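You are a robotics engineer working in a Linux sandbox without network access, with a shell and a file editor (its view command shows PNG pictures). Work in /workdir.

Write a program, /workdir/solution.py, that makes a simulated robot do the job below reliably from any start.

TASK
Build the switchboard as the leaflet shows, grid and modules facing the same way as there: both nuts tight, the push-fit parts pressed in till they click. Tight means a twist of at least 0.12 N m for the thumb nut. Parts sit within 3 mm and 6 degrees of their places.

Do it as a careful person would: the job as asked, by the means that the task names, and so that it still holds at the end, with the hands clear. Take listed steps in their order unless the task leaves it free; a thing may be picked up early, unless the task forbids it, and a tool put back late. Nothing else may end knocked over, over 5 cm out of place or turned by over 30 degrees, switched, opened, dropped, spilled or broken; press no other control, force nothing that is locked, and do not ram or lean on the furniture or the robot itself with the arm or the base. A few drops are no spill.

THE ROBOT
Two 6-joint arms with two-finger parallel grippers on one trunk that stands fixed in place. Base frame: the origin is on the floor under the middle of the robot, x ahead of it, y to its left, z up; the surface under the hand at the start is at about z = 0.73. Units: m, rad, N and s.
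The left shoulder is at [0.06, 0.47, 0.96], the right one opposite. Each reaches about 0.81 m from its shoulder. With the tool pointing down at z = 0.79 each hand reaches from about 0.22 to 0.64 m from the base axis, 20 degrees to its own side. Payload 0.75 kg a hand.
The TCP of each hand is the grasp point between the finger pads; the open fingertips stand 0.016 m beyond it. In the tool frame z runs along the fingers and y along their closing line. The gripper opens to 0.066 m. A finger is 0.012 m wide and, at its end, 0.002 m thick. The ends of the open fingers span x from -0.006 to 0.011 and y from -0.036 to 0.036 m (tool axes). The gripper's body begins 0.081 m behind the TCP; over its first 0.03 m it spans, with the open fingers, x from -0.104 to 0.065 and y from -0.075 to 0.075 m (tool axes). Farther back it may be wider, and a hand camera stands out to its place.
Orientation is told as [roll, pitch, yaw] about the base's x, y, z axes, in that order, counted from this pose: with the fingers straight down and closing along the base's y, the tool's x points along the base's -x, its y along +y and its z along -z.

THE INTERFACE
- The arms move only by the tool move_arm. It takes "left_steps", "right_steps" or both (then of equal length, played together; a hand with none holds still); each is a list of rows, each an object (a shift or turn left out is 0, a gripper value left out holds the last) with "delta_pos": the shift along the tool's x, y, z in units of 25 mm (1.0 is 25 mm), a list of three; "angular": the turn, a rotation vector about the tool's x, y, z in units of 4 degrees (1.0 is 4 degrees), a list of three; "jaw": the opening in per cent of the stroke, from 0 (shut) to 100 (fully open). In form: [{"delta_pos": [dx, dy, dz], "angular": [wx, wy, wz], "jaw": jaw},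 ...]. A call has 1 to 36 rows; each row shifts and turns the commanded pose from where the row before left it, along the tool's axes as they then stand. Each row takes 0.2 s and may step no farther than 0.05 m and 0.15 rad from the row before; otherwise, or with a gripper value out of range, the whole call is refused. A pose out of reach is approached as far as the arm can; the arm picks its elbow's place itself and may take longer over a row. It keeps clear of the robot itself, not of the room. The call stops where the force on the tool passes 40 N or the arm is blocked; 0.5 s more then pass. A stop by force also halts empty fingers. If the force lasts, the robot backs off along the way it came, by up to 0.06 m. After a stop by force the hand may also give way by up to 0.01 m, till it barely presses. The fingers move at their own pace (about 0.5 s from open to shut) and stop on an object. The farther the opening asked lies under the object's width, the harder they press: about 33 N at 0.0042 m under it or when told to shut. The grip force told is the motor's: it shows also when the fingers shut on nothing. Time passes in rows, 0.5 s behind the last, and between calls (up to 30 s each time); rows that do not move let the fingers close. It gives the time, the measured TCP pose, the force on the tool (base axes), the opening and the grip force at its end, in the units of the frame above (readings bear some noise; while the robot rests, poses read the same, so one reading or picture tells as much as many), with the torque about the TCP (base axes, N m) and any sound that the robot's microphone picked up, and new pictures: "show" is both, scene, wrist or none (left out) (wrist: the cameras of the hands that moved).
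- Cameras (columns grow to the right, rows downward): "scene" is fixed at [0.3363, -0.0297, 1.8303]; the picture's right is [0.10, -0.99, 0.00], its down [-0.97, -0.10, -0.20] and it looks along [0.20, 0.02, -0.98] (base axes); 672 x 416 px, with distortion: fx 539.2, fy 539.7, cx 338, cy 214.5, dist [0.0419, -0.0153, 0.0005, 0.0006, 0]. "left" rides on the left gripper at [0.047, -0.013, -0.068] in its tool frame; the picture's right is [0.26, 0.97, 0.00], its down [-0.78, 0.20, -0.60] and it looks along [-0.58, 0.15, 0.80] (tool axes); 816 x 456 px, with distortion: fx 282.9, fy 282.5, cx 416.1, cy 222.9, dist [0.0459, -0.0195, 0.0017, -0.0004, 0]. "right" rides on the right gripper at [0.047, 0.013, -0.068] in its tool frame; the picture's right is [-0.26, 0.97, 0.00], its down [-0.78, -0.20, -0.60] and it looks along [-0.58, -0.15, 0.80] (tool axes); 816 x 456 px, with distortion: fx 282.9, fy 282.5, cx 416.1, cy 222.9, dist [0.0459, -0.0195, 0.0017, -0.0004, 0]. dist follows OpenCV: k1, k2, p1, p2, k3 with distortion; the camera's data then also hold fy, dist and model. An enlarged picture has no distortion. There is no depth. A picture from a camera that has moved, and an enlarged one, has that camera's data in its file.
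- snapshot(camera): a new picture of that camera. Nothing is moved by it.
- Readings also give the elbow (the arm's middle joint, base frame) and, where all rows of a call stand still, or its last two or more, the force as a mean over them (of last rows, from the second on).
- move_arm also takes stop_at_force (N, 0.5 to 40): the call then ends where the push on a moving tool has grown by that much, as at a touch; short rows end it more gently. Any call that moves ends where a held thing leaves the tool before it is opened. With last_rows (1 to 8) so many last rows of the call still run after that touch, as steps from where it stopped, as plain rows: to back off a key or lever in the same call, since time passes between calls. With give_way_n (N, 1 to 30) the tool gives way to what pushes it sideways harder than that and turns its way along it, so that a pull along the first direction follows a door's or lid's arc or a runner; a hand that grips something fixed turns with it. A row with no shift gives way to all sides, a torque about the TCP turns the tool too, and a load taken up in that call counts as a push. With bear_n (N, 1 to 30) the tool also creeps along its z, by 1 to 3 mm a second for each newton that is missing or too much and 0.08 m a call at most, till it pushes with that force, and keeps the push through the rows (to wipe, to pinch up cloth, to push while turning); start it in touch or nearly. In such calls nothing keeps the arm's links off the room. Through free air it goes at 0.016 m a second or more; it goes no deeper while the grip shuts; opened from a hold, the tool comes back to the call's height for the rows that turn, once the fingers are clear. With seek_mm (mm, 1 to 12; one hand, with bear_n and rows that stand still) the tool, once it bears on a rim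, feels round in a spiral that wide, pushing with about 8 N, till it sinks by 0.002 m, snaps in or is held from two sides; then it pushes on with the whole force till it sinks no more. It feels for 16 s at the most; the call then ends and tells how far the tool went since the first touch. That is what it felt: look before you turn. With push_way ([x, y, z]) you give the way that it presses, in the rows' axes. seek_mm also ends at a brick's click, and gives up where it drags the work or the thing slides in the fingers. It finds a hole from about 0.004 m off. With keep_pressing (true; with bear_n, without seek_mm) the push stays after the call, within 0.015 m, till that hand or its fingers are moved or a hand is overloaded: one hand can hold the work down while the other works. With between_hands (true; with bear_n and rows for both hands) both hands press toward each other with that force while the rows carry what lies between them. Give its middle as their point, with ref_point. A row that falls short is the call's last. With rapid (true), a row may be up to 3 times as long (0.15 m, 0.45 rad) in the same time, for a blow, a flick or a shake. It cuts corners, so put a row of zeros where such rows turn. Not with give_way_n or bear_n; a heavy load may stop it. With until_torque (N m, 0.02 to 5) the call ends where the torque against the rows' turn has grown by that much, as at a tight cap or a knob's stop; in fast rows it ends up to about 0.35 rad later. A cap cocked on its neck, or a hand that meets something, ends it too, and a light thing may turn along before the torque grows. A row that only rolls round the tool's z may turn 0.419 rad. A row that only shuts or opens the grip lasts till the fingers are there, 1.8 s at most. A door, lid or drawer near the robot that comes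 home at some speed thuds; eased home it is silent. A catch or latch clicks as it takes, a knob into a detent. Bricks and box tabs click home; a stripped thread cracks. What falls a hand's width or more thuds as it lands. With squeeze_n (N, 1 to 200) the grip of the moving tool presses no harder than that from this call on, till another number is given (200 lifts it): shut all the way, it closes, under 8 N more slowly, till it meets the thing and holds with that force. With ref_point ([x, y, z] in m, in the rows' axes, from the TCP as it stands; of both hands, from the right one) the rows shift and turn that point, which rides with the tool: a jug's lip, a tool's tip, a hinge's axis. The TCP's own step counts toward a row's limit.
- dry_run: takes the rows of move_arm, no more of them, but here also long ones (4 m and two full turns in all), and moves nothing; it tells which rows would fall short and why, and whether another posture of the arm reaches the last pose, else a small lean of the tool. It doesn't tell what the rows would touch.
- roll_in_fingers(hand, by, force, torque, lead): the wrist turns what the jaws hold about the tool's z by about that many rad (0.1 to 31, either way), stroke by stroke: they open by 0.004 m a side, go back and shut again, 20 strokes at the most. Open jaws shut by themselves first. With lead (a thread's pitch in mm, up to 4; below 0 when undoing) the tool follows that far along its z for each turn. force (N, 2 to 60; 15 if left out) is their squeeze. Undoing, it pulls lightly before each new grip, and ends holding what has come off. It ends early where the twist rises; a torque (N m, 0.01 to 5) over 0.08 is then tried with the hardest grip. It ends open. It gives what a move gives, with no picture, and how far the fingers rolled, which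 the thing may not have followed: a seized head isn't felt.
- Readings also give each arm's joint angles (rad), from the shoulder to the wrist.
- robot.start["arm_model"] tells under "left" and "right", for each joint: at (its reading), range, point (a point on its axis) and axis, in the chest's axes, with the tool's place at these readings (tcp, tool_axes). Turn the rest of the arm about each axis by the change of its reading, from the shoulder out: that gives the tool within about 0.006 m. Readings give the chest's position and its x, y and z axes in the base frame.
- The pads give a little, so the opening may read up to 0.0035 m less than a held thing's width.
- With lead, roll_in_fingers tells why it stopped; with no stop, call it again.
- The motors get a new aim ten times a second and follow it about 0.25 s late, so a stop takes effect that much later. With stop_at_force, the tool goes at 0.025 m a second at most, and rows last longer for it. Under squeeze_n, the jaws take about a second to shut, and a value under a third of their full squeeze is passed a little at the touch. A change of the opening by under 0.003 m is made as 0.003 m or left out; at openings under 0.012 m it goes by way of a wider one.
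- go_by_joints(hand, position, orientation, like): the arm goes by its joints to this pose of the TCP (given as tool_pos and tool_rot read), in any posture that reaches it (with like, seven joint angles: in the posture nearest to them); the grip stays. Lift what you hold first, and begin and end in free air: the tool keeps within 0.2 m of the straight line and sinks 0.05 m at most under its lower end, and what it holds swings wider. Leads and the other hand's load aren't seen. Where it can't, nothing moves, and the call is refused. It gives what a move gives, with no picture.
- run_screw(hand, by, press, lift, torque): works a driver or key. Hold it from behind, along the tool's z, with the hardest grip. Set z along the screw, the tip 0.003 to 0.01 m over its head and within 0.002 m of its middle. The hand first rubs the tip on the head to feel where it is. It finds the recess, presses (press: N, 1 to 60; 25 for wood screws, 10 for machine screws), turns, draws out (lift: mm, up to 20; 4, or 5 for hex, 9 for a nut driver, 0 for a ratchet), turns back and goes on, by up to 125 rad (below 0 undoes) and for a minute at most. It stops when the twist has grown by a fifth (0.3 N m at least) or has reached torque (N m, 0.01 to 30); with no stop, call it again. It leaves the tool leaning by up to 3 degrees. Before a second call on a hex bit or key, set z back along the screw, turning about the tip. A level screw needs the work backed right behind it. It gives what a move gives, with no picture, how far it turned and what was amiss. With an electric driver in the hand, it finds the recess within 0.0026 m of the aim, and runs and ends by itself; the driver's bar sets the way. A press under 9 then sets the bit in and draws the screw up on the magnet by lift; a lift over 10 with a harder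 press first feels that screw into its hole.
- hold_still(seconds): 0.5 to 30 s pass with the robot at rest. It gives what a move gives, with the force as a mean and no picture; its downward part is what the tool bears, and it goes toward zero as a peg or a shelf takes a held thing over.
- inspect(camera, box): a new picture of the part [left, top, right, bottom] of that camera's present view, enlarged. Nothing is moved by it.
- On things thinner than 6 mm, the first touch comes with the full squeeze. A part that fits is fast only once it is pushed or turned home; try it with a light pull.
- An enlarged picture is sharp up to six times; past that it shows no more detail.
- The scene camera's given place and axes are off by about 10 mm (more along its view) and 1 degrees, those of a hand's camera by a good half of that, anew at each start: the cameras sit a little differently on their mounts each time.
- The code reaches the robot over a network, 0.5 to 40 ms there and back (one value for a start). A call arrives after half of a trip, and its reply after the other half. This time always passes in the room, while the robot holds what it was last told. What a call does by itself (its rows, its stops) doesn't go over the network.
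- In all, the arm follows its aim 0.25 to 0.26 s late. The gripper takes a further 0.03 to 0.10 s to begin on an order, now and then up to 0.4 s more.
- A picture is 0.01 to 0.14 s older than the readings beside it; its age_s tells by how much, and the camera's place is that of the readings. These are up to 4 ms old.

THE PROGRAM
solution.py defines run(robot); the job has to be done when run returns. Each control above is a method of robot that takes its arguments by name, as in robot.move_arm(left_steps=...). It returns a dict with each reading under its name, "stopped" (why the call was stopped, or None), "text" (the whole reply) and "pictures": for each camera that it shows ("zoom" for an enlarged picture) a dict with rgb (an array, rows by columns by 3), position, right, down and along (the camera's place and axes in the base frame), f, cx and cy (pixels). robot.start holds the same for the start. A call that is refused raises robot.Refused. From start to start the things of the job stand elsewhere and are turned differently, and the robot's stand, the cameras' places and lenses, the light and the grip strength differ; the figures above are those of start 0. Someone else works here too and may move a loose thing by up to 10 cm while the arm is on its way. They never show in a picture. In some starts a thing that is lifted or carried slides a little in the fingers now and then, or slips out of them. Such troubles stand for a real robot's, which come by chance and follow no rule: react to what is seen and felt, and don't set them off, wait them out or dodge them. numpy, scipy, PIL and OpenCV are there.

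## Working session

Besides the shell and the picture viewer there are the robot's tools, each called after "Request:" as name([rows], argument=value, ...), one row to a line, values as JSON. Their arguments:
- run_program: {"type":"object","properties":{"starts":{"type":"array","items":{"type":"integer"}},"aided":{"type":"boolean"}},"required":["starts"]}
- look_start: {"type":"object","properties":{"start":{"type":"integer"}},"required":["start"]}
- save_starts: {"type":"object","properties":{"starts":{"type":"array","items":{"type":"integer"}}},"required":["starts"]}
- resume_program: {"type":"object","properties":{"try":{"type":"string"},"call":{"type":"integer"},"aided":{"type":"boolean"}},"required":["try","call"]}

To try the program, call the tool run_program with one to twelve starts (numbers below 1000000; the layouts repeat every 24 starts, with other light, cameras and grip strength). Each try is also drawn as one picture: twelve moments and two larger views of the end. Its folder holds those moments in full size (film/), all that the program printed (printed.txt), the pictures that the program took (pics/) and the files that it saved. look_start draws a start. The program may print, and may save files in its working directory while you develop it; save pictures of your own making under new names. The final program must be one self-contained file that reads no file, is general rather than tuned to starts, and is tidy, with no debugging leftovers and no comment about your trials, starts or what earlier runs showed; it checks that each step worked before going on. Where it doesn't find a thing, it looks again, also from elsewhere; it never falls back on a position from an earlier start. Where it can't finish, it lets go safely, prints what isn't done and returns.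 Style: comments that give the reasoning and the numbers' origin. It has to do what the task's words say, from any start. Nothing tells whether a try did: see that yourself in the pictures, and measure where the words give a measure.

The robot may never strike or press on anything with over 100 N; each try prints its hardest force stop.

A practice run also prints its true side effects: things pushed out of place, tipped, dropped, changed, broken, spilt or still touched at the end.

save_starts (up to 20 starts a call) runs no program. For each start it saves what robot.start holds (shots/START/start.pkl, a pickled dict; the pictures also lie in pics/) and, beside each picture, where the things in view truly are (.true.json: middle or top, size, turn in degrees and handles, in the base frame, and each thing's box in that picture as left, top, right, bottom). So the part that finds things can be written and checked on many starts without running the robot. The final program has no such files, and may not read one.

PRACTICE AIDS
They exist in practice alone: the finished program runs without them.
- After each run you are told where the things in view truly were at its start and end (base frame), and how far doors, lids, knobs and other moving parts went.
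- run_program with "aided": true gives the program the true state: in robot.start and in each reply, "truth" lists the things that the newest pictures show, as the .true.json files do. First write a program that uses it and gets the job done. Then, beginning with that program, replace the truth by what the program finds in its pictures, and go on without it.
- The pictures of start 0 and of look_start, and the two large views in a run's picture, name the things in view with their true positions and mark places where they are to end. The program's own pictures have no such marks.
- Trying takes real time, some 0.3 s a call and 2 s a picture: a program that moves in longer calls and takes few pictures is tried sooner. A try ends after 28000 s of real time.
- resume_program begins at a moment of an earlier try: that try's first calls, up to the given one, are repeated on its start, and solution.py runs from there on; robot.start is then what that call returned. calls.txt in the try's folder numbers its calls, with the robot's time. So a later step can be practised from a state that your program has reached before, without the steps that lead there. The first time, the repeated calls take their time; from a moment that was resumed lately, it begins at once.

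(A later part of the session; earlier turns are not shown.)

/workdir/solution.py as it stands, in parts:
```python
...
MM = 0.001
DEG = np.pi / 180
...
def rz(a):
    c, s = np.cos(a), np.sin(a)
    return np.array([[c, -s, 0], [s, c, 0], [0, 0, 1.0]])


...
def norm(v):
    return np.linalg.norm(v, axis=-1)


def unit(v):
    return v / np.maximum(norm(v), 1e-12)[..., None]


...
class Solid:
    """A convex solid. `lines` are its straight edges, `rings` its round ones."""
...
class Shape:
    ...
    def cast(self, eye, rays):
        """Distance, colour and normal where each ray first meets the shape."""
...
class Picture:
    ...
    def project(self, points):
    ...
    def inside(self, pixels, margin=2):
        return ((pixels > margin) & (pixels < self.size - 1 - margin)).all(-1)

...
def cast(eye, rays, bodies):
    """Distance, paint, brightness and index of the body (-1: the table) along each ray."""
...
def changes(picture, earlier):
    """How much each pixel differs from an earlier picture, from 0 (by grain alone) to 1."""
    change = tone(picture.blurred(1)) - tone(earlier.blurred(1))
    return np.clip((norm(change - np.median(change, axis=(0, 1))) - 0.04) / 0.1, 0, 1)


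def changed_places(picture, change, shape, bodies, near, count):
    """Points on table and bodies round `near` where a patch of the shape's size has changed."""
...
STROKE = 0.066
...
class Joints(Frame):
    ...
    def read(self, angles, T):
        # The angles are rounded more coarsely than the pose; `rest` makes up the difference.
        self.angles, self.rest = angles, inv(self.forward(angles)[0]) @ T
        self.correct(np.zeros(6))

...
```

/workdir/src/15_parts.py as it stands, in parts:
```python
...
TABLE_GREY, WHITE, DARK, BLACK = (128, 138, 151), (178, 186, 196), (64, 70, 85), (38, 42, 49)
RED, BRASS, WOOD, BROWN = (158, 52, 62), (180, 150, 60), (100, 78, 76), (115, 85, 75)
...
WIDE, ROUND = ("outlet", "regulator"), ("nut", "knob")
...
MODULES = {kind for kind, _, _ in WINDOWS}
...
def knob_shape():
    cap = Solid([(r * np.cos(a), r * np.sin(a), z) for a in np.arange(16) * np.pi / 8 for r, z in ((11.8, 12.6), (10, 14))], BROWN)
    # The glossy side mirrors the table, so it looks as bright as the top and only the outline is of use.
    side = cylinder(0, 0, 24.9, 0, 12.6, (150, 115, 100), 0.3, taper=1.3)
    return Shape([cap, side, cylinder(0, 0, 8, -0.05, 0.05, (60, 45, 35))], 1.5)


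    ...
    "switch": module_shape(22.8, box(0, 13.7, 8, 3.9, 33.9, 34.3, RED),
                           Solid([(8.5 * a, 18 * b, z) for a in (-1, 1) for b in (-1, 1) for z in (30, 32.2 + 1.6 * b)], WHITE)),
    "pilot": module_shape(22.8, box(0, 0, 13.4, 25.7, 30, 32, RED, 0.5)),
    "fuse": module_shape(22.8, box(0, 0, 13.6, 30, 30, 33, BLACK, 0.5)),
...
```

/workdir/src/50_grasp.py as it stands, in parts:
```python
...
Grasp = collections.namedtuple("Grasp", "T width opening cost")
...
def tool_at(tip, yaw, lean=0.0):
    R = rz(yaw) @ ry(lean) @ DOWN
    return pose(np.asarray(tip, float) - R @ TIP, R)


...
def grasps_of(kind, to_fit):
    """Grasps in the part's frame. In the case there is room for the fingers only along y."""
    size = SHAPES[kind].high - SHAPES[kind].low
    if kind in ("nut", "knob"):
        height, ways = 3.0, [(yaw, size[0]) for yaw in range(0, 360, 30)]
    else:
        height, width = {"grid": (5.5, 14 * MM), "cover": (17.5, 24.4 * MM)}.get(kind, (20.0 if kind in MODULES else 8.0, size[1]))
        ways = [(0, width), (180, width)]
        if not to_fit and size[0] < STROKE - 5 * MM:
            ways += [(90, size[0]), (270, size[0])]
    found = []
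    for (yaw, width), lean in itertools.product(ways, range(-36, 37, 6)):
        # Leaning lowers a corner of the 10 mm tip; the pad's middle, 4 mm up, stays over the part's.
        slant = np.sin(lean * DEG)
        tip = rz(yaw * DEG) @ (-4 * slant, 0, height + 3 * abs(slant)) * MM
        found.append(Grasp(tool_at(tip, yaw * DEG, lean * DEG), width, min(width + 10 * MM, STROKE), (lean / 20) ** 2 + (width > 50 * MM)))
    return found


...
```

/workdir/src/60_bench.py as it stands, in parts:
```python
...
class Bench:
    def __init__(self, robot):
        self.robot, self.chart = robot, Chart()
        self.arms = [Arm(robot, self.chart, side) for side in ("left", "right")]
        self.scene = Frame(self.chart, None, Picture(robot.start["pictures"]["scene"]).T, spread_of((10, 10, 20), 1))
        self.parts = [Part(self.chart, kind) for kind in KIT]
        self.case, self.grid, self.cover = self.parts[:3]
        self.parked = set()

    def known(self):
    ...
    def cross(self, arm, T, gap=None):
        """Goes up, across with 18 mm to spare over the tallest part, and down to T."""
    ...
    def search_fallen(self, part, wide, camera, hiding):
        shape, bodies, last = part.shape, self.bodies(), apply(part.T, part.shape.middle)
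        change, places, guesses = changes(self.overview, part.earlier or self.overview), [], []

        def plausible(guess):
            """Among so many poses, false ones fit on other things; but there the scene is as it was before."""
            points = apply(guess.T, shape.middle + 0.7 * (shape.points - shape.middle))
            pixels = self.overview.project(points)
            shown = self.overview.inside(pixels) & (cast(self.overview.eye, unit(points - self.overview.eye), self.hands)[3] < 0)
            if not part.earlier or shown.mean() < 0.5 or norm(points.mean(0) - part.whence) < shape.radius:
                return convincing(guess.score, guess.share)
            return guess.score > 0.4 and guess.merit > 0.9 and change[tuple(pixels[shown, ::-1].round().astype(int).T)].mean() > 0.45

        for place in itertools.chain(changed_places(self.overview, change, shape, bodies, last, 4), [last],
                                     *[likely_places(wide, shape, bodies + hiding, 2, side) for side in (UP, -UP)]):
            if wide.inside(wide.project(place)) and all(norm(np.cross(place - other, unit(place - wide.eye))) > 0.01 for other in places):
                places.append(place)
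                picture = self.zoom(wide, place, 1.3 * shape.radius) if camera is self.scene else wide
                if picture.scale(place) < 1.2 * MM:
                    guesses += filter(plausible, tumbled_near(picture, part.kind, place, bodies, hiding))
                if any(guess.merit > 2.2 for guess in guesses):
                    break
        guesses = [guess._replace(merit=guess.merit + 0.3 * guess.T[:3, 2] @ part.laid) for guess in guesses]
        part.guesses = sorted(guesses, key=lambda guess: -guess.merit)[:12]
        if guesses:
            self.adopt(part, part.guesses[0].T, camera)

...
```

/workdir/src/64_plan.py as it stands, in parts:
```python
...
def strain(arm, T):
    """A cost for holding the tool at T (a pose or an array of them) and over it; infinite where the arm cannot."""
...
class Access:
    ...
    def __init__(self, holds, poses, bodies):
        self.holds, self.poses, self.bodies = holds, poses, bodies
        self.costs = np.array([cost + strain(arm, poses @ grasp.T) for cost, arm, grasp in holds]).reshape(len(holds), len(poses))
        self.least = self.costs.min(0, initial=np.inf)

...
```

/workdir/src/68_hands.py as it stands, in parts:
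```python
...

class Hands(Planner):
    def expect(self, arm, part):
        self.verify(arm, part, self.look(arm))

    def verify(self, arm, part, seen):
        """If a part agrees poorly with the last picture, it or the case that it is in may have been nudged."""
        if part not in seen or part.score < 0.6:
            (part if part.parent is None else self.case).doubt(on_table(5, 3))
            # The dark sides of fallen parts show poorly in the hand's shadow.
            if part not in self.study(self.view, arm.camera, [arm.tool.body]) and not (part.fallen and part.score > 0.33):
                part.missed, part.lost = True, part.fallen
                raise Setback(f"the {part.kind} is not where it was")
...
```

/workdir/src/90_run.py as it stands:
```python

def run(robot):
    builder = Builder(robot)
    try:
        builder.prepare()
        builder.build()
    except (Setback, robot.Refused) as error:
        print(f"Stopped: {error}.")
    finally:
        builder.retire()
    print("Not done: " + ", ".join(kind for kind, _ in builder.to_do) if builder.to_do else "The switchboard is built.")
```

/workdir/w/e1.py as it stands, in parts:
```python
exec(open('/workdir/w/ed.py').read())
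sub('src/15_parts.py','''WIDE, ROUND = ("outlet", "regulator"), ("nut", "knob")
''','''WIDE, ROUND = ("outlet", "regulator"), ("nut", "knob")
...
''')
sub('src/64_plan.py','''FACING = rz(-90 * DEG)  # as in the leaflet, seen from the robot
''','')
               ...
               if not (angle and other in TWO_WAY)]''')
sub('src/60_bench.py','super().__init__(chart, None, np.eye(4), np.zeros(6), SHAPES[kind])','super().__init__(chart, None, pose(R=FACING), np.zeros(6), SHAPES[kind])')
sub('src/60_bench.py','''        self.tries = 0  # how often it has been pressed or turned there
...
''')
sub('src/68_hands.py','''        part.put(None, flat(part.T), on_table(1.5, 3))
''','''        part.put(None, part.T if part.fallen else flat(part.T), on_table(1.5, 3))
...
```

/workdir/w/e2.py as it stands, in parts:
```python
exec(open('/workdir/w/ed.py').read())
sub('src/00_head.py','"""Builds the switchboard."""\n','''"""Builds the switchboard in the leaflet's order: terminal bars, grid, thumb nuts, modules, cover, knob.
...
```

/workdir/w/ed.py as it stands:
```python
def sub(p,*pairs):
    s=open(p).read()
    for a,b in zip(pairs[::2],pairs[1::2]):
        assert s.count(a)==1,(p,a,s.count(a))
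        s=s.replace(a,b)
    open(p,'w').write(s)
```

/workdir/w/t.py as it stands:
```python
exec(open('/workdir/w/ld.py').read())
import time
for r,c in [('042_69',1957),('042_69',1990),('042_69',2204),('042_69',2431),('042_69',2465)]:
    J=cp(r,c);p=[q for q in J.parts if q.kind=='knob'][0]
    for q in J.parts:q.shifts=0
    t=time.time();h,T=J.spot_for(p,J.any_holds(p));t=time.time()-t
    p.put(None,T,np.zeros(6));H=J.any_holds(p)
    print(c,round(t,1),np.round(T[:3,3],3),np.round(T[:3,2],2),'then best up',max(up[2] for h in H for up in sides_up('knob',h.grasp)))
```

View /workdir/w/a.png

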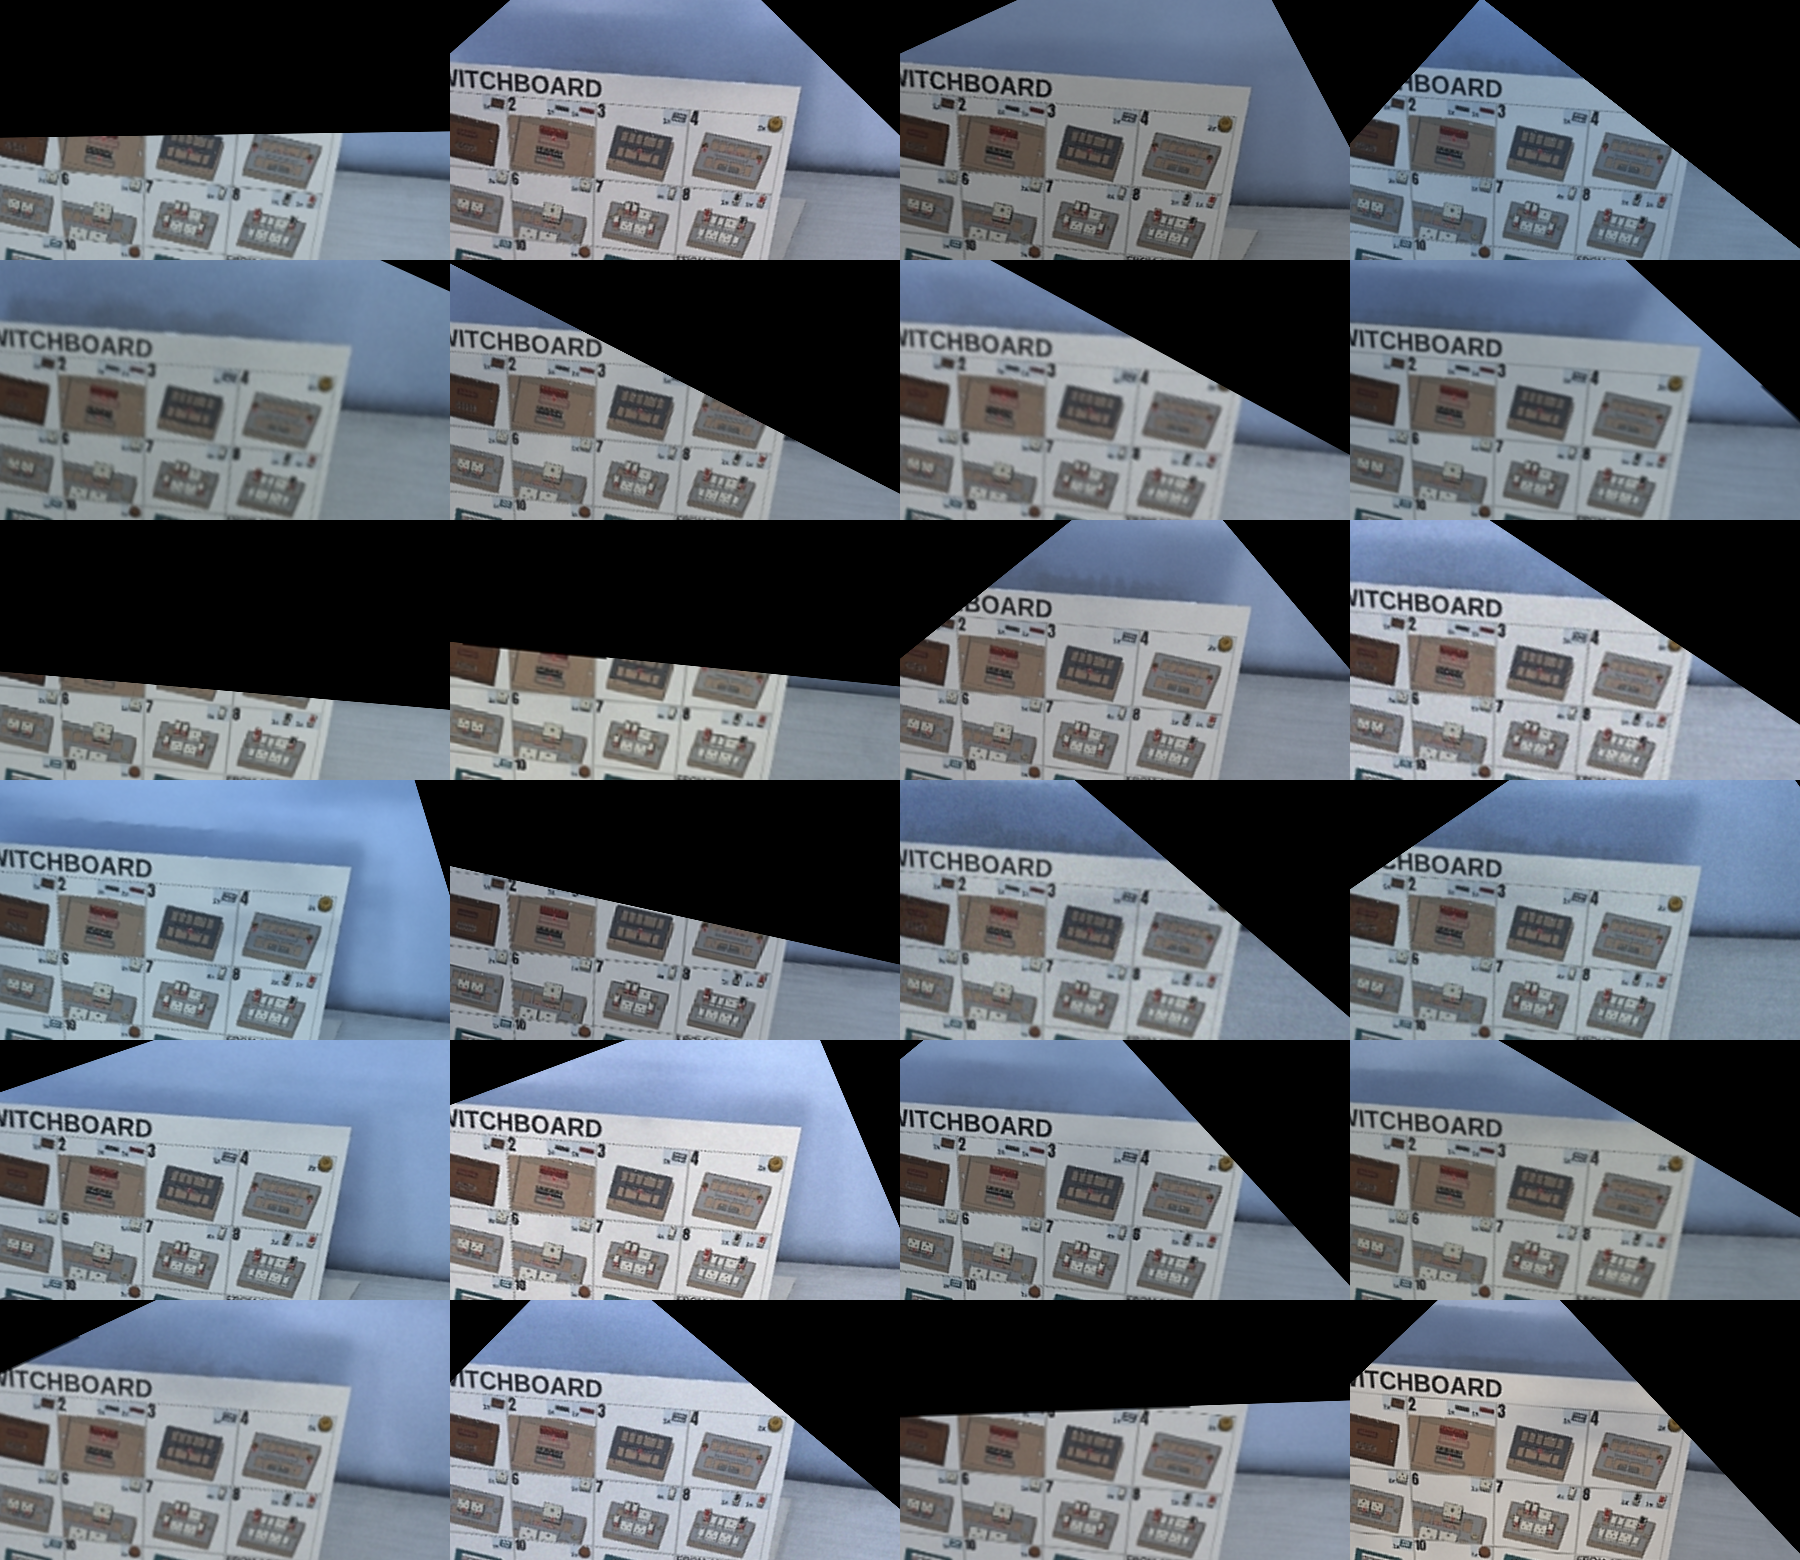

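```bash
cd /workdir && grep -n '\.cover\b' dev/*.py | head; cat > w/e3.py <<'E'
exec(open('/workdir/w/ed.py').read())
sub('src/15_parts.py','''    cap = Solid([(r * np.cos(a), r * np.sin(a), z) for a in np.arange(16) * np.pi / 8 for r, z in ((11.8, 12.6), (10, 14))], BROWN)''',
'''    cap = Solid([rz(k * np.pi / 8) @ (r, 0, z) for k in range(16) for r, z in ((11.8, 12.6), (10, 14))], BROWN)''',
'''Solid([(8.5 * a, 18 * b, z) for a in (-1, 1) for b in (-1, 1) for z in (30, 32.2 + 1.6 * b)], WHITE)),''',
'''Solid([(8.5 * a, 18 * b, z) for a in (-1, 1) for b in (-1, 1)
                                  for z in (30, 32.2 + 1.6 * b)], WHITE)),''')
sub('src/50_grasp.py','''    if kind in ("nut", "knob"):
''','''    # Heights are those of the fingertips (mm); the grid is taken by its rib, the cover by its middle strip.
    if kind in ROUND:
''','''        height, width = {"grid": (5.5, 14 * MM), "cover": (17.5, 24.4 * MM)}.get(kind, (20.0 if kind in MODULES else 8.0, size[1]))
''','''        height = {"grid": 5.5, "cover": 17.5}.get(kind, 20.0 if kind in MODULES else 8.0)
        width = {"grid": 14 * MM, "cover": 24.4 * MM}.get(kind, size[1])
''','''        found.append(Grasp(tool_at(tip, yaw * DEG, lean * DEG), width, min(width + 10 * MM, STROKE), (lean / 20) ** 2 + (width > 50 * MM)))
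''','''        cost = (lean / 20) ** 2 + (width > 50 * MM)
        found.append(Grasp(tool_at(tip, yaw * DEG, lean * DEG), width, min(width + 10 * MM, STROKE), cost))
''')
sub('src/60_bench.py','''        change, places, guesses = changes(self.overview, part.earlier or self.overview), [], []
''','''        overview, places, guesses = self.overview, [], []
        change = changes(overview, part.earlier or overview)
''','''            pixels = self.overview.project(points)
            shown = self.overview.inside(pixels) & (cast(self.overview.eye, unit(points - self.overview.eye), self.hands)[3] < 0)
''','''            pixels = overview.project(points)
            shown = overview.inside(pixels) & (cast(overview.eye, unit(points - overview.eye), self.hands)[3] < 0)
''','''            return guess.score > 0.4 and guess.merit > 0.9 and change[tuple(pixels[shown, ::-1].round().astype(int).T)].mean() > 0.45
''','''            columns, rows = pixels[shown].round().astype(int).T
            return guess.score > 0.4 and guess.merit > 0.9 and change[rows, columns].mean() > 0.45
''','changed_places(self.overview, ','changed_places(overview, ',
'''            if wide.inside(wide.project(place)) and all(norm(np.cross(place - other, unit(place - wide.eye))) > 0.01 for other in places):
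''','''            new = all(norm(np.cross(place - other, unit(place - wide.eye))) > 0.01 for other in places)
            if new and wide.inside(wide.project(place)):
''','''        self.case, self.grid, self.cover = self.parts[:3]
        self.parked = set()
''','''        self.case, self.grid = self.parts[:2]
        self.parked = set()
        self.view = self.overview = None  # the last hand picture and the last whole scene picture
        self.hands = []  # the bodies that the parked hands are in the latter
''')
sub('src/64_plan.py','''        self.costs = np.array([cost + strain(arm, poses @ grasp.T) for cost, arm, grasp in holds]).reshape(len(holds), len(poses))
''','''        costs = [cost + strain(arm, poses @ grasp.T) for cost, arm, grasp in holds]
        self.costs = np.reshape(costs, (len(holds), len(poses)))
''')
sub('src/68_hands.py','''class Hands(Planner):
''','''class Hands(Planner):
    gripped = 0.0  # the opening at which the fingers closed on the part that they hold

''')
s=open('src/90_run.py').read();open('src/90_run.py','w').write(s.lstrip('\n'))
E
python w/e3.py; cat src/*.py > solution.py; python -c "import solution" && rm -rf __pycache__; OMP_NUM_THREADS=1 python w/t.py; grep -niE 'start [0-9]|trial|debug|truth|open\(' solution.py; wc solution.py
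```

```text
1957 0.3 [ 0.41 -0.23  0.74] [-0.5   0.87  0.  ] then best up 1.0
1990 0.5 [ 0.39 -0.25  0.74] [0. 1. 0.] then best up 1.0
2204 0.5 [ 0.39 -0.25  0.74] [0. 1. 0.] then best up 1.0
2431 0.5 [ 0.34 -0.2   0.74] [ 1. -0.  0.] then best up 1.0
2465 2.6 [ 0.37 -0.2   0.73] [0. 0. 1.] then best up 1.0
  2047  13962 105425 solution.py
```

Request:
run_program(starts=[72,73,74,75,76,77,78,79,80,81,82,83])

```text
start 72: the program ran to its end; ended at 1437 s after 1416 calls; force stops 0; side effects: none; picture: runs/043_start72/film.png
truly, at the start (base frame, m): switchboard case middle [0.618, -0.027, 0.755], turned -86.0 degrees; module grid middle [0.72, 0.209, 0.737], turned -91.0 degrees; red terminal bar middle [0.62, 0.185, 0.738], turned -91.0 degrees; black terminal bar middle [0.507, -0.08, 0.738], turned -78.0 degrees; thumb nut middle [0.452, -0.103, 0.735], turned -54.0 degrees; thumb nut middle [0.414, -0.075, 0.735], turned -117.0 degrees; pilot module middle [0.586, -0.262, 0.746], turned -91.0 degrees; switch module middle [0.495, 0.268, 0.747], turned -85.0 degrees; switch module middle [0.601, 0.3, 0.747], turned -117.0 degrees; fan regulator middle [0.57, -0.196, 0.749], turned -95.0 degrees; fuse module middle [0.576, -0.311, 0.746], turned -105.0 degrees; switch module middle [0.575, 0.25, 0.747], turned -89.0 degrees; outlet module middle [0.412, 0.257, 0.745], turned -94.0 degrees; outlet module middle [0.497, 0.189, 0.745], turned -114.0 degrees; switch module middle [0.496, 0.121, 0.747], turned -99.0 degrees; regulator knob middle [0.357, -0.144, 0.737], turned -107.0 degrees
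truly, at the end (base frame, m): switchboard case middle [0.345, -0.009, 0.755], turned -90.0 degrees; module grid middle [0.345, -0.009, 0.773], turned -90.0 degrees; thumb nut middle [0.345, -0.095, 0.775], turned -67.0 degrees; pilot module middle [0.38, 0.053, 0.774], turned -90.0 degrees; switch module middle [0.38, 0.028, 0.775], turned -91.0 degrees; switch module middle [0.31, -0.071, 0.775], turned -91.0 degrees; fan regulator middle [0.38, -0.035, 0.777], turned -90.0 degrees; fuse module middle [0.38, -0.072, 0.775], turned -90.0 degrees; switch module middle [0.38, 0.002, 0.775], turned -90.0 degrees; outlet module middle [0.31, -0.033, 0.773], turned -91.0 degrees; outlet module middle [0.31, 0.016, 0.773], turned -90.0 degrees; switch module middle [0.31, 0.054, 0.775], turned -90.0 degrees; regulator knob middle [0.38, -0.035, 0.795], turned -107.0 degrees; cover plate middle [0.345, -0.009, 0.777], turned -90.0 degrees
Setback: the outlet is not where it was.
Setback: the outlet is not where it was.
The switchboard is built.

start 73: the program ran to its end; ended at 1454 s after 1433 calls; force stops 0; side effects: none; picture: runs/043_start73/film.png
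truly, at the start (base frame, m): switchboard case middle [0.62, -0.018, 0.755], turned -80.0 degrees; module grid middle [0.709, 0.222, 0.737], turned -87.0 degrees; red terminal bar middle [0.455, 0.025, 0.738], turned -93.0 degrees; black terminal bar middle [0.48, -0.054, 0.738], turned -89.0 degrees; thumb nut middle [0.402, -0.033, 0.735], turned -102.0 degrees; thumb nut middle [0.571, -0.285, 0.735], turned -65.0 degrees; pilot module middle [0.442, -0.166, 0.746], turned -102.0 degrees; switch module middle [0.473, 0.18, 0.747], turned -92.0 degrees; switch module middle [0.522, 0.299, 0.747], turned -61.0 degrees; fan regulator middle [0.553, -0.189, 0.749], turned -92.0 degrees; fuse module middle [0.507, -0.307, 0.746], turned -97.0 degrees; switch module middle [0.576, 0.216, 0.747], turned -112.0 degrees; outlet module middle [0.399, 0.182, 0.745], turned -125.0 degrees; outlet module middle [0.444, 0.106, 0.745], turned -83.0 degrees; switch module middle [0.557, 0.13, 0.747], turned -93.0 degrees; regulator knob middle [0.481, -0.254, 0.737], turned -81.0 degrees
truly, at the end (base frame, m): switchboard case middle [0.347, -0.004, 0.755], turned -90.0 degrees; module grid middle [0.346, -0.003, 0.773], turned -91.0 degrees; thumb nut middle [0.346, -0.09, 0.775], turned -103.0 degrees; pilot module middle [0.382, 0.059, 0.774], turned -90.0 degrees; switch module middle [0.311, -0.065, 0.775], turned -91.0 degrees; switch module middle [0.382, 0.033, 0.775], turned -91.0 degrees; fan regulator middle [0.381, -0.029, 0.777], turned -91.0 degrees; fuse module middle [0.381, -0.066, 0.775], turned -91.0 degrees; switch module middle [0.312, 0.06, 0.775], turned -91.0 degrees; outlet module middle [0.311, -0.027, 0.773], turned -91.0 degrees; outlet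 module middle [0.312, 0.022, 0.773], turned -91.0 degrees; switch module middle [0.382, 0.008, 0.775], turned -91.0 degrees; regulator knob middle [0.381, -0.029, 0.795], turned -50.0 degrees; cover plate middle [0.347, -0.004, 0.777], turned -91.0 degrees
Setback: the nut slipped out of the fingers.
Setback: the fingers did not close on the red bar.
The switchboard is built.

start 74: the program ran to its end; ended at 1453 s after 1395 calls; force stops 0; side effects: none; picture: runs/043_start74/film.png
truly, at the start (base frame, m): switchboard case middle [0.652, -0.022, 0.755], turned -79.0 degrees; module grid middle [0.702, 0.277, 0.737], turned -90.0 degrees; red terminal bar middle [0.505, 0.12, 0.738], turned -89.0 degrees; black terminal bar middle [0.524, -0.116, 0.738], turned -94.0 degrees; thumb nut middle [0.407, -0.042, 0.735], turned -87.0 degrees; thumb nut middle [0.373, -0.073, 0.735], turned -108.0 degrees; pilot module middle [0.59, -0.268, 0.746], turned -81.0 degrees; switch module middle [0.47, 0.214, 0.747], turned -128.0 degrees; switch module middle [0.566, 0.27, 0.747], turned -78.0 degrees; fan regulator middle [0.539, -0.195, 0.749], turned -78.0 degrees; fuse module middle [0.503, -0.33, 0.746], turned -97.0 degrees; switch module middle [0.591, 0.212, 0.747], turned -89.0 degrees; outlet module middle [0.4, 0.187, 0.745], turned -61.0 degrees; outlet module middle [0.434, 0.096, 0.745], turned -71.0 degrees; switch module middle [0.592, 0.134, 0.747], turned -119.0 degrees; regulator knob middle [0.45, -0.189, 0.737], turned -116.0 degrees
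truly, at the end (base frame, m): switchboard case middle [0.352, -0.015, 0.755], turned -91.0 degrees; module grid middle [0.351, -0.014, 0.773], turned -91.0 degrees; thumb nut middle [0.351, -0.101, 0.775], turned 167.0 degrees; pilot module middle [0.387, 0.048, 0.774], turned -90.0 degrees; switch module middle [0.317, 0.049, 0.775], turned -91.0 degrees; switch module middle [0.387, 0.023, 0.775], turned -91.0 degrees; fan regulator middle [0.386, -0.04, 0.777], turned -91.0 degrees; fuse module middle [0.385, -0.077, 0.775], turned -91.0 degrees; switch module middle [0.386, -0.003, 0.775], turned -92.0 degrees; outlet module middle [0.316, -0.038, 0.773], turned -91.0 degrees; outlet module middle [0.316, 0.011, 0.773], turned -91.0 degrees; switch module middle [0.315, -0.076, 0.775], turned -91.0 degrees; regulator knob middle [0.386, -0.04, 0.795], turned -85.0 degrees; cover plate middle [0.352, -0.015, 0.777], turned -91.0 degrees
Setback: the regulator slipped out of the fingers.
The switchboard is built.

start 75: the program ran to its end; ended at 1388 s after 1329 calls; force stops 0; side effects: none; picture: runs/043_start75/film.png
truly, at the start (base frame, m): switchboard case middle [0.602, 0.011, 0.755], turned -94.0 degrees; module grid middle [0.702, 0.242, 0.737], turned -93.0 degrees; red terminal bar middle [0.442, 0.054, 0.738], turned -82.0 degrees; black terminal bar middle [0.48, -0.051, 0.738], turned -65.0 degrees; thumb nut middle [0.442, -0.157, 0.735], turned -62.0 degrees; thumb nut middle [0.585, -0.287, 0.735], turned -114.0 degrees; pilot module middle [0.566, -0.233, 0.746], turned -96.0 degrees; switch module middle [0.566, 0.329, 0.747], turned -80.0 degrees; switch module middle [0.485, 0.216, 0.747], turned -67.0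 degrees; fan regulator middle [0.575, -0.175, 0.749], turned -78.0 degrees; fuse module middle [0.522, -0.331, 0.746], turned -92.0 degrees; switch module middle [0.569, 0.258, 0.747], turned -109.0 degrees; outlet module middle [0.458, 0.294, 0.745], turned -83.0 degrees; outlet module middle [0.377, 0.131, 0.745], turned -125.0 degrees; switch module middle [0.556, 0.164, 0.747], turned -77.0 degrees; regulator knob middle [0.402, -0.179, 0.737], turned -97.0 degrees
truly, at the end (base frame, m): switchboard case middle [0.355, 0.005, 0.755], turned -91.0 degrees; module grid middle [0.355, 0.006, 0.773], turned -91.0 degrees; thumb nut middle [0.353, -0.081, 0.775], turned -34.0 degrees; pilot module middle [0.391, 0.067, 0.774], turned -91.0 degrees; switch module middle [0.39, 0.042, 0.775], turned -91.0 degrees; switch module middle [0.39, 0.016, 0.775], turned -92.0 degrees; fan regulator middle [0.389, -0.021, 0.777], turned -91.0 degrees; fuse module middle [0.388, -0.058, 0.775], turned -91.0 degrees; switch module middle [0.321, 0.069, 0.775], turned -91.0 degrees; outlet module middle [0.319, -0.018, 0.773], turned -92.0 degrees; outlet module middle [0.32, 0.031, 0.773], turned -91.0 degrees; switch module middle [0.318, -0.056, 0.775], turned -92.0 degrees; regulator knob middle [0.389, -0.021, 0.795], turned -69.0 degrees; cover plate middle [0.355, 0.005, 0.777], turned -91.0 degrees
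Setback: the cover slipped out of the fingers.
The switchboard is built.

start 76: the program ran to its end; ended at 1361 s after 1301 calls; force stops 0; side effects: none; picture: runs/043_start76/film.png
truly, at the start (base frame, m): switchboard case middle [0.625, -0.007, 0.755], turned -97.0 degrees; module grid middle [0.703, 0.224, 0.737], turned -92.0 degrees; red terminal bar middle [0.471, 0.031, 0.738], turned -67.0 degrees; black terminal bar middle [0.489, -0.053, 0.738], turned -108.0 degrees; thumb nut middle [0.412, -0.045, 0.735], turned -93.0 degrees; thumb nut middle [0.46, -0.162, 0.735], turned -67.0 degrees; pilot module middle [0.588, -0.263, 0.746], turned -98.0 degrees; switch module middle [0.568, 0.353, 0.747], turned -105.0 degrees; switch module middle [0.499, 0.223, 0.747], turned -64.0 degrees; fan regulator middle [0.554, -0.182, 0.749], turned -81.0 degrees; fuse module middle [0.544, -0.316, 0.746], turned -111.0 degrees; switch module middle [0.567, 0.2, 0.747], turned -116.0 degrees; outlet module middle [0.479, 0.298, 0.745], turned -121.0 degrees; outlet module middle [0.493, 0.138, 0.745], turned -78.0 degrees; switch module middle [0.559, 0.134, 0.747], turned -98.0 degrees; regulator knob middle [0.389, -0.241, 0.737], turned -82.0 degrees
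truly, at the end (base frame, m): switchboard case middle [0.345, 0.003, 0.755], turned -91.0 degrees; module grid middle [0.346, 0.004, 0.773], turned -91.0 degrees; thumb nut middle [0.343, -0.083, 0.775], turned -118.0 degrees; pilot module middle [0.383, 0.066, 0.774], turned -91.0 degrees; switch module middle [0.31, -0.058, 0.775], turned -92.0 degrees; switch module middle [0.382, 0.04, 0.775], turned -91.0 degrees; fan regulator middle [0.381, -0.023, 0.777], turned -91.0 degrees; fuse module middle [0.38, -0.059, 0.775], turned -91.0 degrees; switch module middle [0.313, 0.067, 0.775], turned -91.0 degrees; outlet module middle [0.311, -0.02, 0.773], turned -91.0 degrees; outlet module middle [0.312, 0.029, 0.773], turned -91.0 degrees; switch module middle [0.381, 0.014, 0.775], turned -92.0 degrees; regulator knob middle [0.381, -0.023, 0.795], turned -51.0 degrees; cover plate middle [0.345, 0.003, 0.777], turned -91.0 degrees
The switchboard is built.

start 77: the program ran to its end; ended at 1331 s after 1314 calls; force stops 0; side effects: none; picture: runs/043_start77/film.png
truly, at the start (base frame, m): switchboard case middle [0.636, -0.023, 0.755], turned -78.0 degrees; module grid middle [0.696, 0.213, 0.737], turned -94.0 degrees; red terminal bar middle [0.478, 0.041, 0.738], turned -129.0 degrees; black terminal bar middle [0.467, -0.039, 0.738], turned -65.0 degrees; thumb nut middle [0.434, -0.122, 0.735], turned -120.0 degrees; thumb nut middle [0.429, -0.159, 0.735], turned -66.0 degrees; pilot module middle [0.549, -0.255, 0.746], turned -95.0 degrees; switch module middle [0.615, 0.354, 0.747], turned -100.0 degrees; switch module middle [0.55, 0.257, 0.747], turned -67.0 degrees; fan regulator middle [0.544, -0.202, 0.749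], turned -84.0 degrees; fuse module middle [0.546, -0.3, 0.746], turned -89.0 degrees; switch module middle [0.486, 0.111, 0.747], turned -79.0 degrees; outlet module middle [0.474, 0.301, 0.745], turned -56.0 degrees; outlet module middle [0.398, 0.19, 0.745], turned -102.0 degrees; switch module middle [0.551, 0.163, 0.747], turned -67.0 degrees; regulator knob middle [0.493, -0.284, 0.737], turned -107.0 degrees
truly, at the end (base frame, m): switchboard case middle [0.339, -0.012, 0.755], turned -88.0 degrees; module grid middle [0.34, -0.012, 0.773], turned -88.0 degrees; thumb nut middle [0.343, -0.098, 0.775], turned -37.0 degrees; pilot module middle [0.373, 0.052, 0.774], turned -88.0 degrees; switch module middle [0.308, -0.076, 0.775], turned -89.0 degrees; switch module middle [0.303, 0.049, 0.775], turned -88.0 degrees; fan regulator middle [0.376, -0.036, 0.777], turned -87.0 degrees; fuse module middle [0.378, -0.073, 0.775], turned -87.0 degrees; switch module middle [0.375, 0.001, 0.775], turned -88.0 degrees; outlet module middle [0.304, 0.011, 0.773], turned -88.0 degrees; outlet module middle [0.306, -0.038, 0.773], turned -88.0 degrees; switch module middle [0.374, 0.026, 0.775], turned -88.0 degrees; regulator knob middle [0.376, -0.036, 0.795], turned -77.0 degrees; cover plate middle [0.34, -0.012, 0.777], turned -88.0 degrees
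Setback: the red bar is not where it was.
The switchboard is built.

start 78: the program ran to its end; ended at 1295 s after 1236 calls; force stops 0; side effects: none; picture: runs/043_start78/film.png
truly, at the start (base frame, m): switchboard case middle [0.628, -0.015, 0.755], turned -85.0 degrees; module grid middle [0.72, 0.224, 0.737], turned -88.0 degrees; red terminal bar middle [0.486, 0.022, 0.738], turned -118.0 degrees; black terminal bar middle [0.45, -0.08, 0.738], turned -96.0 degrees; thumb nut middle [0.411, -0.014, 0.735], turned -85.0 degrees; thumb nut middle [0.396, -0.139, 0.735], turned -93.0 degrees; pilot module middle [0.549, -0.287, 0.746], turned -72.0 degrees; switch module middle [0.482, 0.209, 0.747], turned -89.0 degrees; switch module middle [0.569, 0.264, 0.747], turned -64.0 degrees; fan regulator middle [0.581, -0.196, 0.749], turned -89.0 degrees; fuse module middle [0.566, -0.338, 0.746], turned -109.0 degrees; switch module middle [0.578, 0.205, 0.747], turned -87.0 degrees; outlet module middle [0.399, 0.266, 0.745], turned -116.0 degrees; outlet module middle [0.455, 0.142, 0.745], turned -101.0 degrees; switch module middle [0.539, 0.158, 0.747], turned -84.0 degrees; regulator knob middle [0.446, -0.214, 0.737], turned -85.0 degrees
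truly, at the end (base frame, m): switchboard case middle [0.333, -0.002, 0.755], turned -89.0 degrees; module grid middle [0.334, -0.001, 0.773], turned -89.0 degrees; thumb nut middle [0.335, -0.088, 0.775], turned -24.0 degrees; pilot module middle [0.367, 0.062, 0.774], turned -89.0 degrees; switch module middle [0.368, 0.037, 0.775], turned -89.0 degrees; switch module middle [0.368, 0.011, 0.775], turned -89.0 degrees; fan regulator middle [0.369, -0.026, 0.777], turned -88.0 degrees; fuse module middle [0.37, -0.063, 0.775], turned -89.0 degrees; switch module middle [0.297, 0.061, 0.775], turned -88.0 degrees; outlet module middle [0.299, -0.026, 0.773], turned -89.0 degrees; outlet module middle [0.298, 0.023, 0.773], turned -89.0 degrees; switch module middle [0.3, -0.064, 0.775], turned -89.0 degrees; regulator knob middle [0.369, -0.026, 0.795], turned -54.0 degrees; cover plate middle [0.333, -0.002, 0.777], turned -89.0 degrees
The switchboard is built.

start 79: the program ran to its end; ended at 1269 s after 1225 calls; force stops 0; side effects: none; picture: runs/043_start79/film.png
truly, at the start (base frame, m): switchboard case middle [0.615, -0.006, 0.755], turned -101.0 degrees; module grid middle [0.699, 0.273, 0.737], turned -86.0 degrees; red terminal bar middle [0.476, 0.122, 0.738], turned -92.0 degrees; black terminal bar middle [0.454, -0.048, 0.738], turned -110.0 degrees; thumb nut middle [0.437, -0.108, 0.735], turned -101.0 degrees; thumb nut middle [0.455, -0.19, 0.735], turned -123.0 degrees; pilot module middle [0.566, -0.236, 0.746], turned -88.0 degrees; switch module middle [0.462, 0.314, 0.747], turned -130.0 degrees; switch module middle [0.469, 0.248, 0.747], turned -89.0 degrees; fan regulator middle [0.569, -0.179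, 0.749], turned -101.0 degrees; fuse module middle [0.528, -0.33, 0.746], turned -77.0 degrees; switch module middle [0.547, 0.197, 0.747], turned -89.0 degrees; outlet module middle [0.41, 0.186, 0.745], turned -89.0 degrees; outlet module middle [0.389, 0.124, 0.745], turned -91.0 degrees; switch module middle [0.526, 0.153, 0.747], turned -96.0 degrees; regulator knob middle [0.402, -0.171, 0.737], turned -108.0 degrees
truly, at the end (base frame, m): switchboard case middle [0.344, 0.001, 0.755], turned -91.0 degrees; module grid middle [0.344, 0.002, 0.773], turned -91.0 degrees; pilot module middle [0.38, 0.063, 0.774], turned -90.0 degrees; switch module middle [0.308, -0.06, 0.775], turned -92.0 degrees; switch module middle [0.379, 0.012, 0.775], turned -91.0 degrees; fan regulator middle [0.378, -0.025, 0.777], turned -91.0 degrees; fuse module middle [0.378, -0.062, 0.775], turned -91.0 degrees; switch module middle [0.379, 0.038, 0.775], turned -91.0 degrees; outlet module middle [0.308, -0.022, 0.773], turned -92.0 degrees; outlet module middle [0.309, 0.027, 0.773], turned -91.0 degrees; switch module middle [0.31, 0.065, 0.775], turned -91.0 degrees; regulator knob middle [0.378, -0.025, 0.795], turned -51.0 degrees; cover plate middle [0.344, 0.001, 0.777], turned -91.0 degrees
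Setback: the switch is not where it was.
The switchboard is built.

start 80: the program ran to its end; ended at 1350 s after 1307 calls; force stops 0; side effects: none; picture: runs/043_start80/film.png
truly, at the start (base frame, m): switchboard case middle [0.635, -0.024, 0.755], turned -88.0 degrees; module grid middle [0.711, 0.201, 0.737], turned -93.0 degrees; red terminal bar middle [0.497, 0.119, 0.738], turned -78.0 degrees; black terminal bar middle [0.469, 0.04, 0.738], turned -94.0 degrees; thumb nut middle [0.508, -0.02, 0.735], turned -51.0 degrees; thumb nut middle [0.408, -0.165, 0.735], turned -59.0 degrees; pilot module middle [0.554, -0.248, 0.746], turned -76.0 degrees; switch module middle [0.67, 0.356, 0.747], turned -112.0 degrees; switch module middle [0.47, 0.249, 0.747], turned -94.0 degrees; fan regulator middle [0.554, -0.187, 0.749], turned -74.0 degrees; fuse module middle [0.519, -0.334, 0.746], turned -87.0 degrees; switch module middle [0.561, 0.204, 0.747], turned -75.0 degrees; outlet module middle [0.494, 0.313, 0.745], turned -75.0 degrees; outlet module middle [0.366, 0.116, 0.745], turned -80.0 degrees; switch module middle [0.564, 0.132, 0.747], turned -76.0 degrees; regulator knob middle [0.396, -0.229, 0.737], turned -98.0 degrees
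truly, at the end (base frame, m): switchboard case middle [0.349, -0.012, 0.755], turned -90.0 degrees; module grid middle [0.35, -0.011, 0.773], turned -90.0 degrees; thumb nut middle [0.349, -0.098, 0.775], turned 73.0 degrees; pilot module middle [0.385, 0.051, 0.774], turned -90.0 degrees; switch module middle [0.314, -0.074, 0.775], turned -91.0 degrees; switch module middle [0.385, 0.0, 0.775], turned -91.0 degrees; fan regulator middle [0.385, -0.037, 0.777], turned -90.0 degrees; fuse module middle [0.384, -0.074, 0.775], turned -90.0 degrees; switch module middle [0.385, 0.025, 0.775], turned -91.0 degrees; outlet module middle [0.315, 0.013, 0.773], turned -91.0 degrees; outlet module middle [0.315, -0.036, 0.773], turned -91.0 degrees; switch module middle [0.315, 0.051, 0.775], turned -90.0 degrees; regulator knob middle [0.385, -0.037, 0.795], turned -66.0 degrees; cover plate middle [0.349, -0.012, 0.777], turned -90.0 degrees
The switchboard is built.

start 81: the program ran to its end; ended at 1447 s after 1386 calls; force stops 0; side effects: none; picture: runs/043_start81/film.png
truly, at the start (base frame, m): switchboard case middle [0.633, -0.012, 0.755], turned -69.0 degrees; module grid middle [0.696, 0.27, 0.737], turned -100.0 degrees; red terminal bar middle [0.452, -0.08, 0.738], turned -82.0 degrees; black terminal bar middle [0.494, -0.057, 0.738], turned -85.0 degrees; thumb nut middle [0.414, -0.104, 0.735], turned -84.0 degrees; thumb nut middle [0.456, -0.191, 0.735], turned -95.0 degrees; pilot module middle [0.564, -0.235, 0.746], turned -80.0 degrees; switch module middle [0.543, 0.337, 0.747], turned -79.0 degrees; switch module middle [0.49, 0.201, 0.747], turned -114.0 degrees; fan regulator middle [0.553, -0.182, 0.749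], turned -88.0 degrees; fuse module middle [0.562, -0.362, 0.746], turned -117.0 degrees; switch module middle [0.559, 0.198, 0.747], turned -95.0 degrees; outlet module middle [0.385, 0.213, 0.745], turned -119.0 degrees; outlet module middle [0.445, 0.131, 0.745], turned -79.0 degrees; switch module middle [0.457, 0.063, 0.747], turned -61.0 degrees; regulator knob middle [0.391, -0.142, 0.737], turned -96.0 degrees
truly, at the end (base frame, m): switchboard case middle [0.354, -0.016, 0.755], turned -90.0 degrees; module grid middle [0.355, -0.016, 0.773], turned -89.0 degrees; thumb nut middle [0.355, -0.102, 0.775], turned -111.0 degrees; pilot module middle [0.389, 0.047, 0.774], turned -89.0 degrees; switch module middle [0.319, 0.046, 0.775], turned -89.0 degrees; switch module middle [0.389, -0.005, 0.775], turned -90.0 degrees; fan regulator middle [0.39, -0.041, 0.777], turned -89.0 degrees; fuse module middle [0.39, -0.078, 0.775], turned -89.0 degrees; switch module middle [0.32, -0.079, 0.775], turned -90.0 degrees; outlet module middle [0.32, -0.041, 0.773], turned -90.0 degrees; outlet module middle [0.319, 0.008, 0.773], turned -89.0 degrees; switch module middle [0.389, 0.021, 0.775], turned -90.0 degrees; regulator knob middle [0.39, -0.041, 0.795], turned -68.0 degrees; cover plate middle [0.354, -0.016, 0.777], turned -89.0 degrees
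Setback: the red bar slipped out of the fingers.
Setback: the switch is not where it was.
Setback: the cover slipped out of the fingers.
Setback: the cover cannot be gripped where it lies.
Setback: the cover cannot be gripped where it lies.
The switchboard is built.

start 82: the program ran to its end; ended at 1364 s after 1304 calls; force stops 0; side effects: none; picture: runs/043_start82/film.png
truly, at the start (base frame, m): switchboard case middle [0.615, -0.014, 0.755], turned -95.0 degrees; module grid middle [0.694, 0.259, 0.737], turned -98.0 degrees; red terminal bar middle [0.459, -0.003, 0.738], turned -97.0 degrees; black terminal bar middle [0.498, -0.048, 0.738], turned -85.0 degrees; thumb nut middle [0.505, -0.151, 0.735], turned -80.0 degrees; thumb nut middle [0.538, -0.218, 0.735], turned -97.0 degrees; pilot module middle [0.58, -0.296, 0.746], turned -57.0 degrees; switch module middle [0.559, 0.315, 0.747], turned -107.0 degrees; switch module middle [0.504, 0.189, 0.747], turned -118.0 degrees; fan regulator middle [0.435, -0.096, 0.749], turned -57.0 degrees; fuse module middle [0.449, -0.304, 0.746], turned -99.0 degrees; switch module middle [0.486, 0.126, 0.747], turned -81.0 degrees; outlet module middle [0.483, 0.274, 0.745], turned -95.0 degrees; outlet module middle [0.41, 0.173, 0.745], turned -92.0 degrees; switch module middle [0.572, 0.149, 0.747], turned -91.0 degrees; regulator knob middle [0.487, -0.206, 0.737], turned -82.0 degrees
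truly, at the end (base frame, m): switchboard case middle [0.349, -0.004, 0.755], turned -91.0 degrees; module grid middle [0.348, -0.003, 0.773], turned -91.0 degrees; thumb nut middle [0.347, -0.09, 0.775], turned -64.0 degrees; pilot module middle [0.384, 0.059, 0.774], turned -90.0 degrees; switch module middle [0.312, -0.065, 0.775], turned -91.0 degrees; switch module middle [0.384, 0.033, 0.775], turned -91.0 degrees; fan regulator middle [0.383, -0.029, 0.777], turned -91.0 degrees; fuse module middle [0.382, -0.066, 0.775], turned -91.0 degrees; switch module middle [0.383, 0.007, 0.775], turned -91.0 degrees; outlet module middle [0.314, 0.022, 0.773], turned -91.0 degrees; outlet module middle [0.313, -0.027, 0.773], turned -91.0 degrees; switch module middle [0.314, 0.06, 0.775], turned -91.0 degrees; regulator knob middle [0.383, -0.029, 0.795], turned -24.0 degrees; cover plate middle [0.349, -0.004, 0.777], turned -91.0 degrees
The switchboard is built.

start 83: the program ran to its end; ended at 1399 s after 1392 calls; force stops 0; side effects: none; picture: runs/043_start83/film.png
truly, at the start (base frame, m): switchboard case middle [0.625, -0.028, 0.755], turned -97.0 degrees; module grid middle [0.704, 0.24, 0.737], turned -92.0 degrees; red terminal bar middle [0.474, 0.021, 0.738], turned -125.0 degrees; black terminal bar middle [0.469, -0.079, 0.738], turned -105.0 degrees; thumb nut middle [0.472, -0.148, 0.735], turned -74.0 degrees; thumb nut middle [0.393, -0.062, 0.735], turned -100.0 degrees; pilot module middle [0.591, -0.289, 0.746], turned -98.0 degrees; switch module middle [0.581, 0.312, 0.747], turned -88.0 degrees; switch module middle [0.484, 0.254, 0.747], turned -104.0 degrees; fan regulator middle [0.555, -0.186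, 0.749], turned -63.0 degrees; fuse module middle [0.439, -0.296, 0.746], turned -93.0 degrees; switch module middle [0.571, 0.211, 0.747], turned -88.0 degrees; outlet module middle [0.503, 0.33, 0.745], turned -83.0 degrees; outlet module middle [0.465, 0.19, 0.745], turned -125.0 degrees; switch module middle [0.567, 0.128, 0.747], turned -129.0 degrees; regulator knob middle [0.433, -0.237, 0.737], turned -112.0 degrees
truly, at the end (base frame, m): switchboard case middle [0.354, 0.0, 0.755], turned -91.0 degrees; module grid middle [0.353, 0.001, 0.773], turned -91.0 degrees; thumb nut middle [0.352, -0.086, 0.775], turned -53.0 degrees; pilot module middle [0.389, 0.063, 0.774], turned -90.0 degrees; switch module middle [0.388, 0.011, 0.775], turned -91.0 degrees; switch module middle [0.319, 0.065, 0.775], turned -91.0 degrees; fan regulator middle [0.387, -0.025, 0.777], turned -91.0 degrees; fuse module middle [0.387, -0.062, 0.775], turned -92.0 degrees; switch module middle [0.389, 0.037, 0.775], turned -91.0 degrees; outlet module middle [0.319, 0.027, 0.773], turned -91.0 degrees; outlet module middle [0.317, -0.022, 0.773], turned -92.0 degrees; switch module middle [0.317, -0.06, 0.775], turned -92.0 degrees; regulator knob middle [0.387, -0.025, 0.795], turned -23.0 degrees; cover plate middle [0.354, 0.0, 0.777], turned -91.0 degrees
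The switchboard is built.
```

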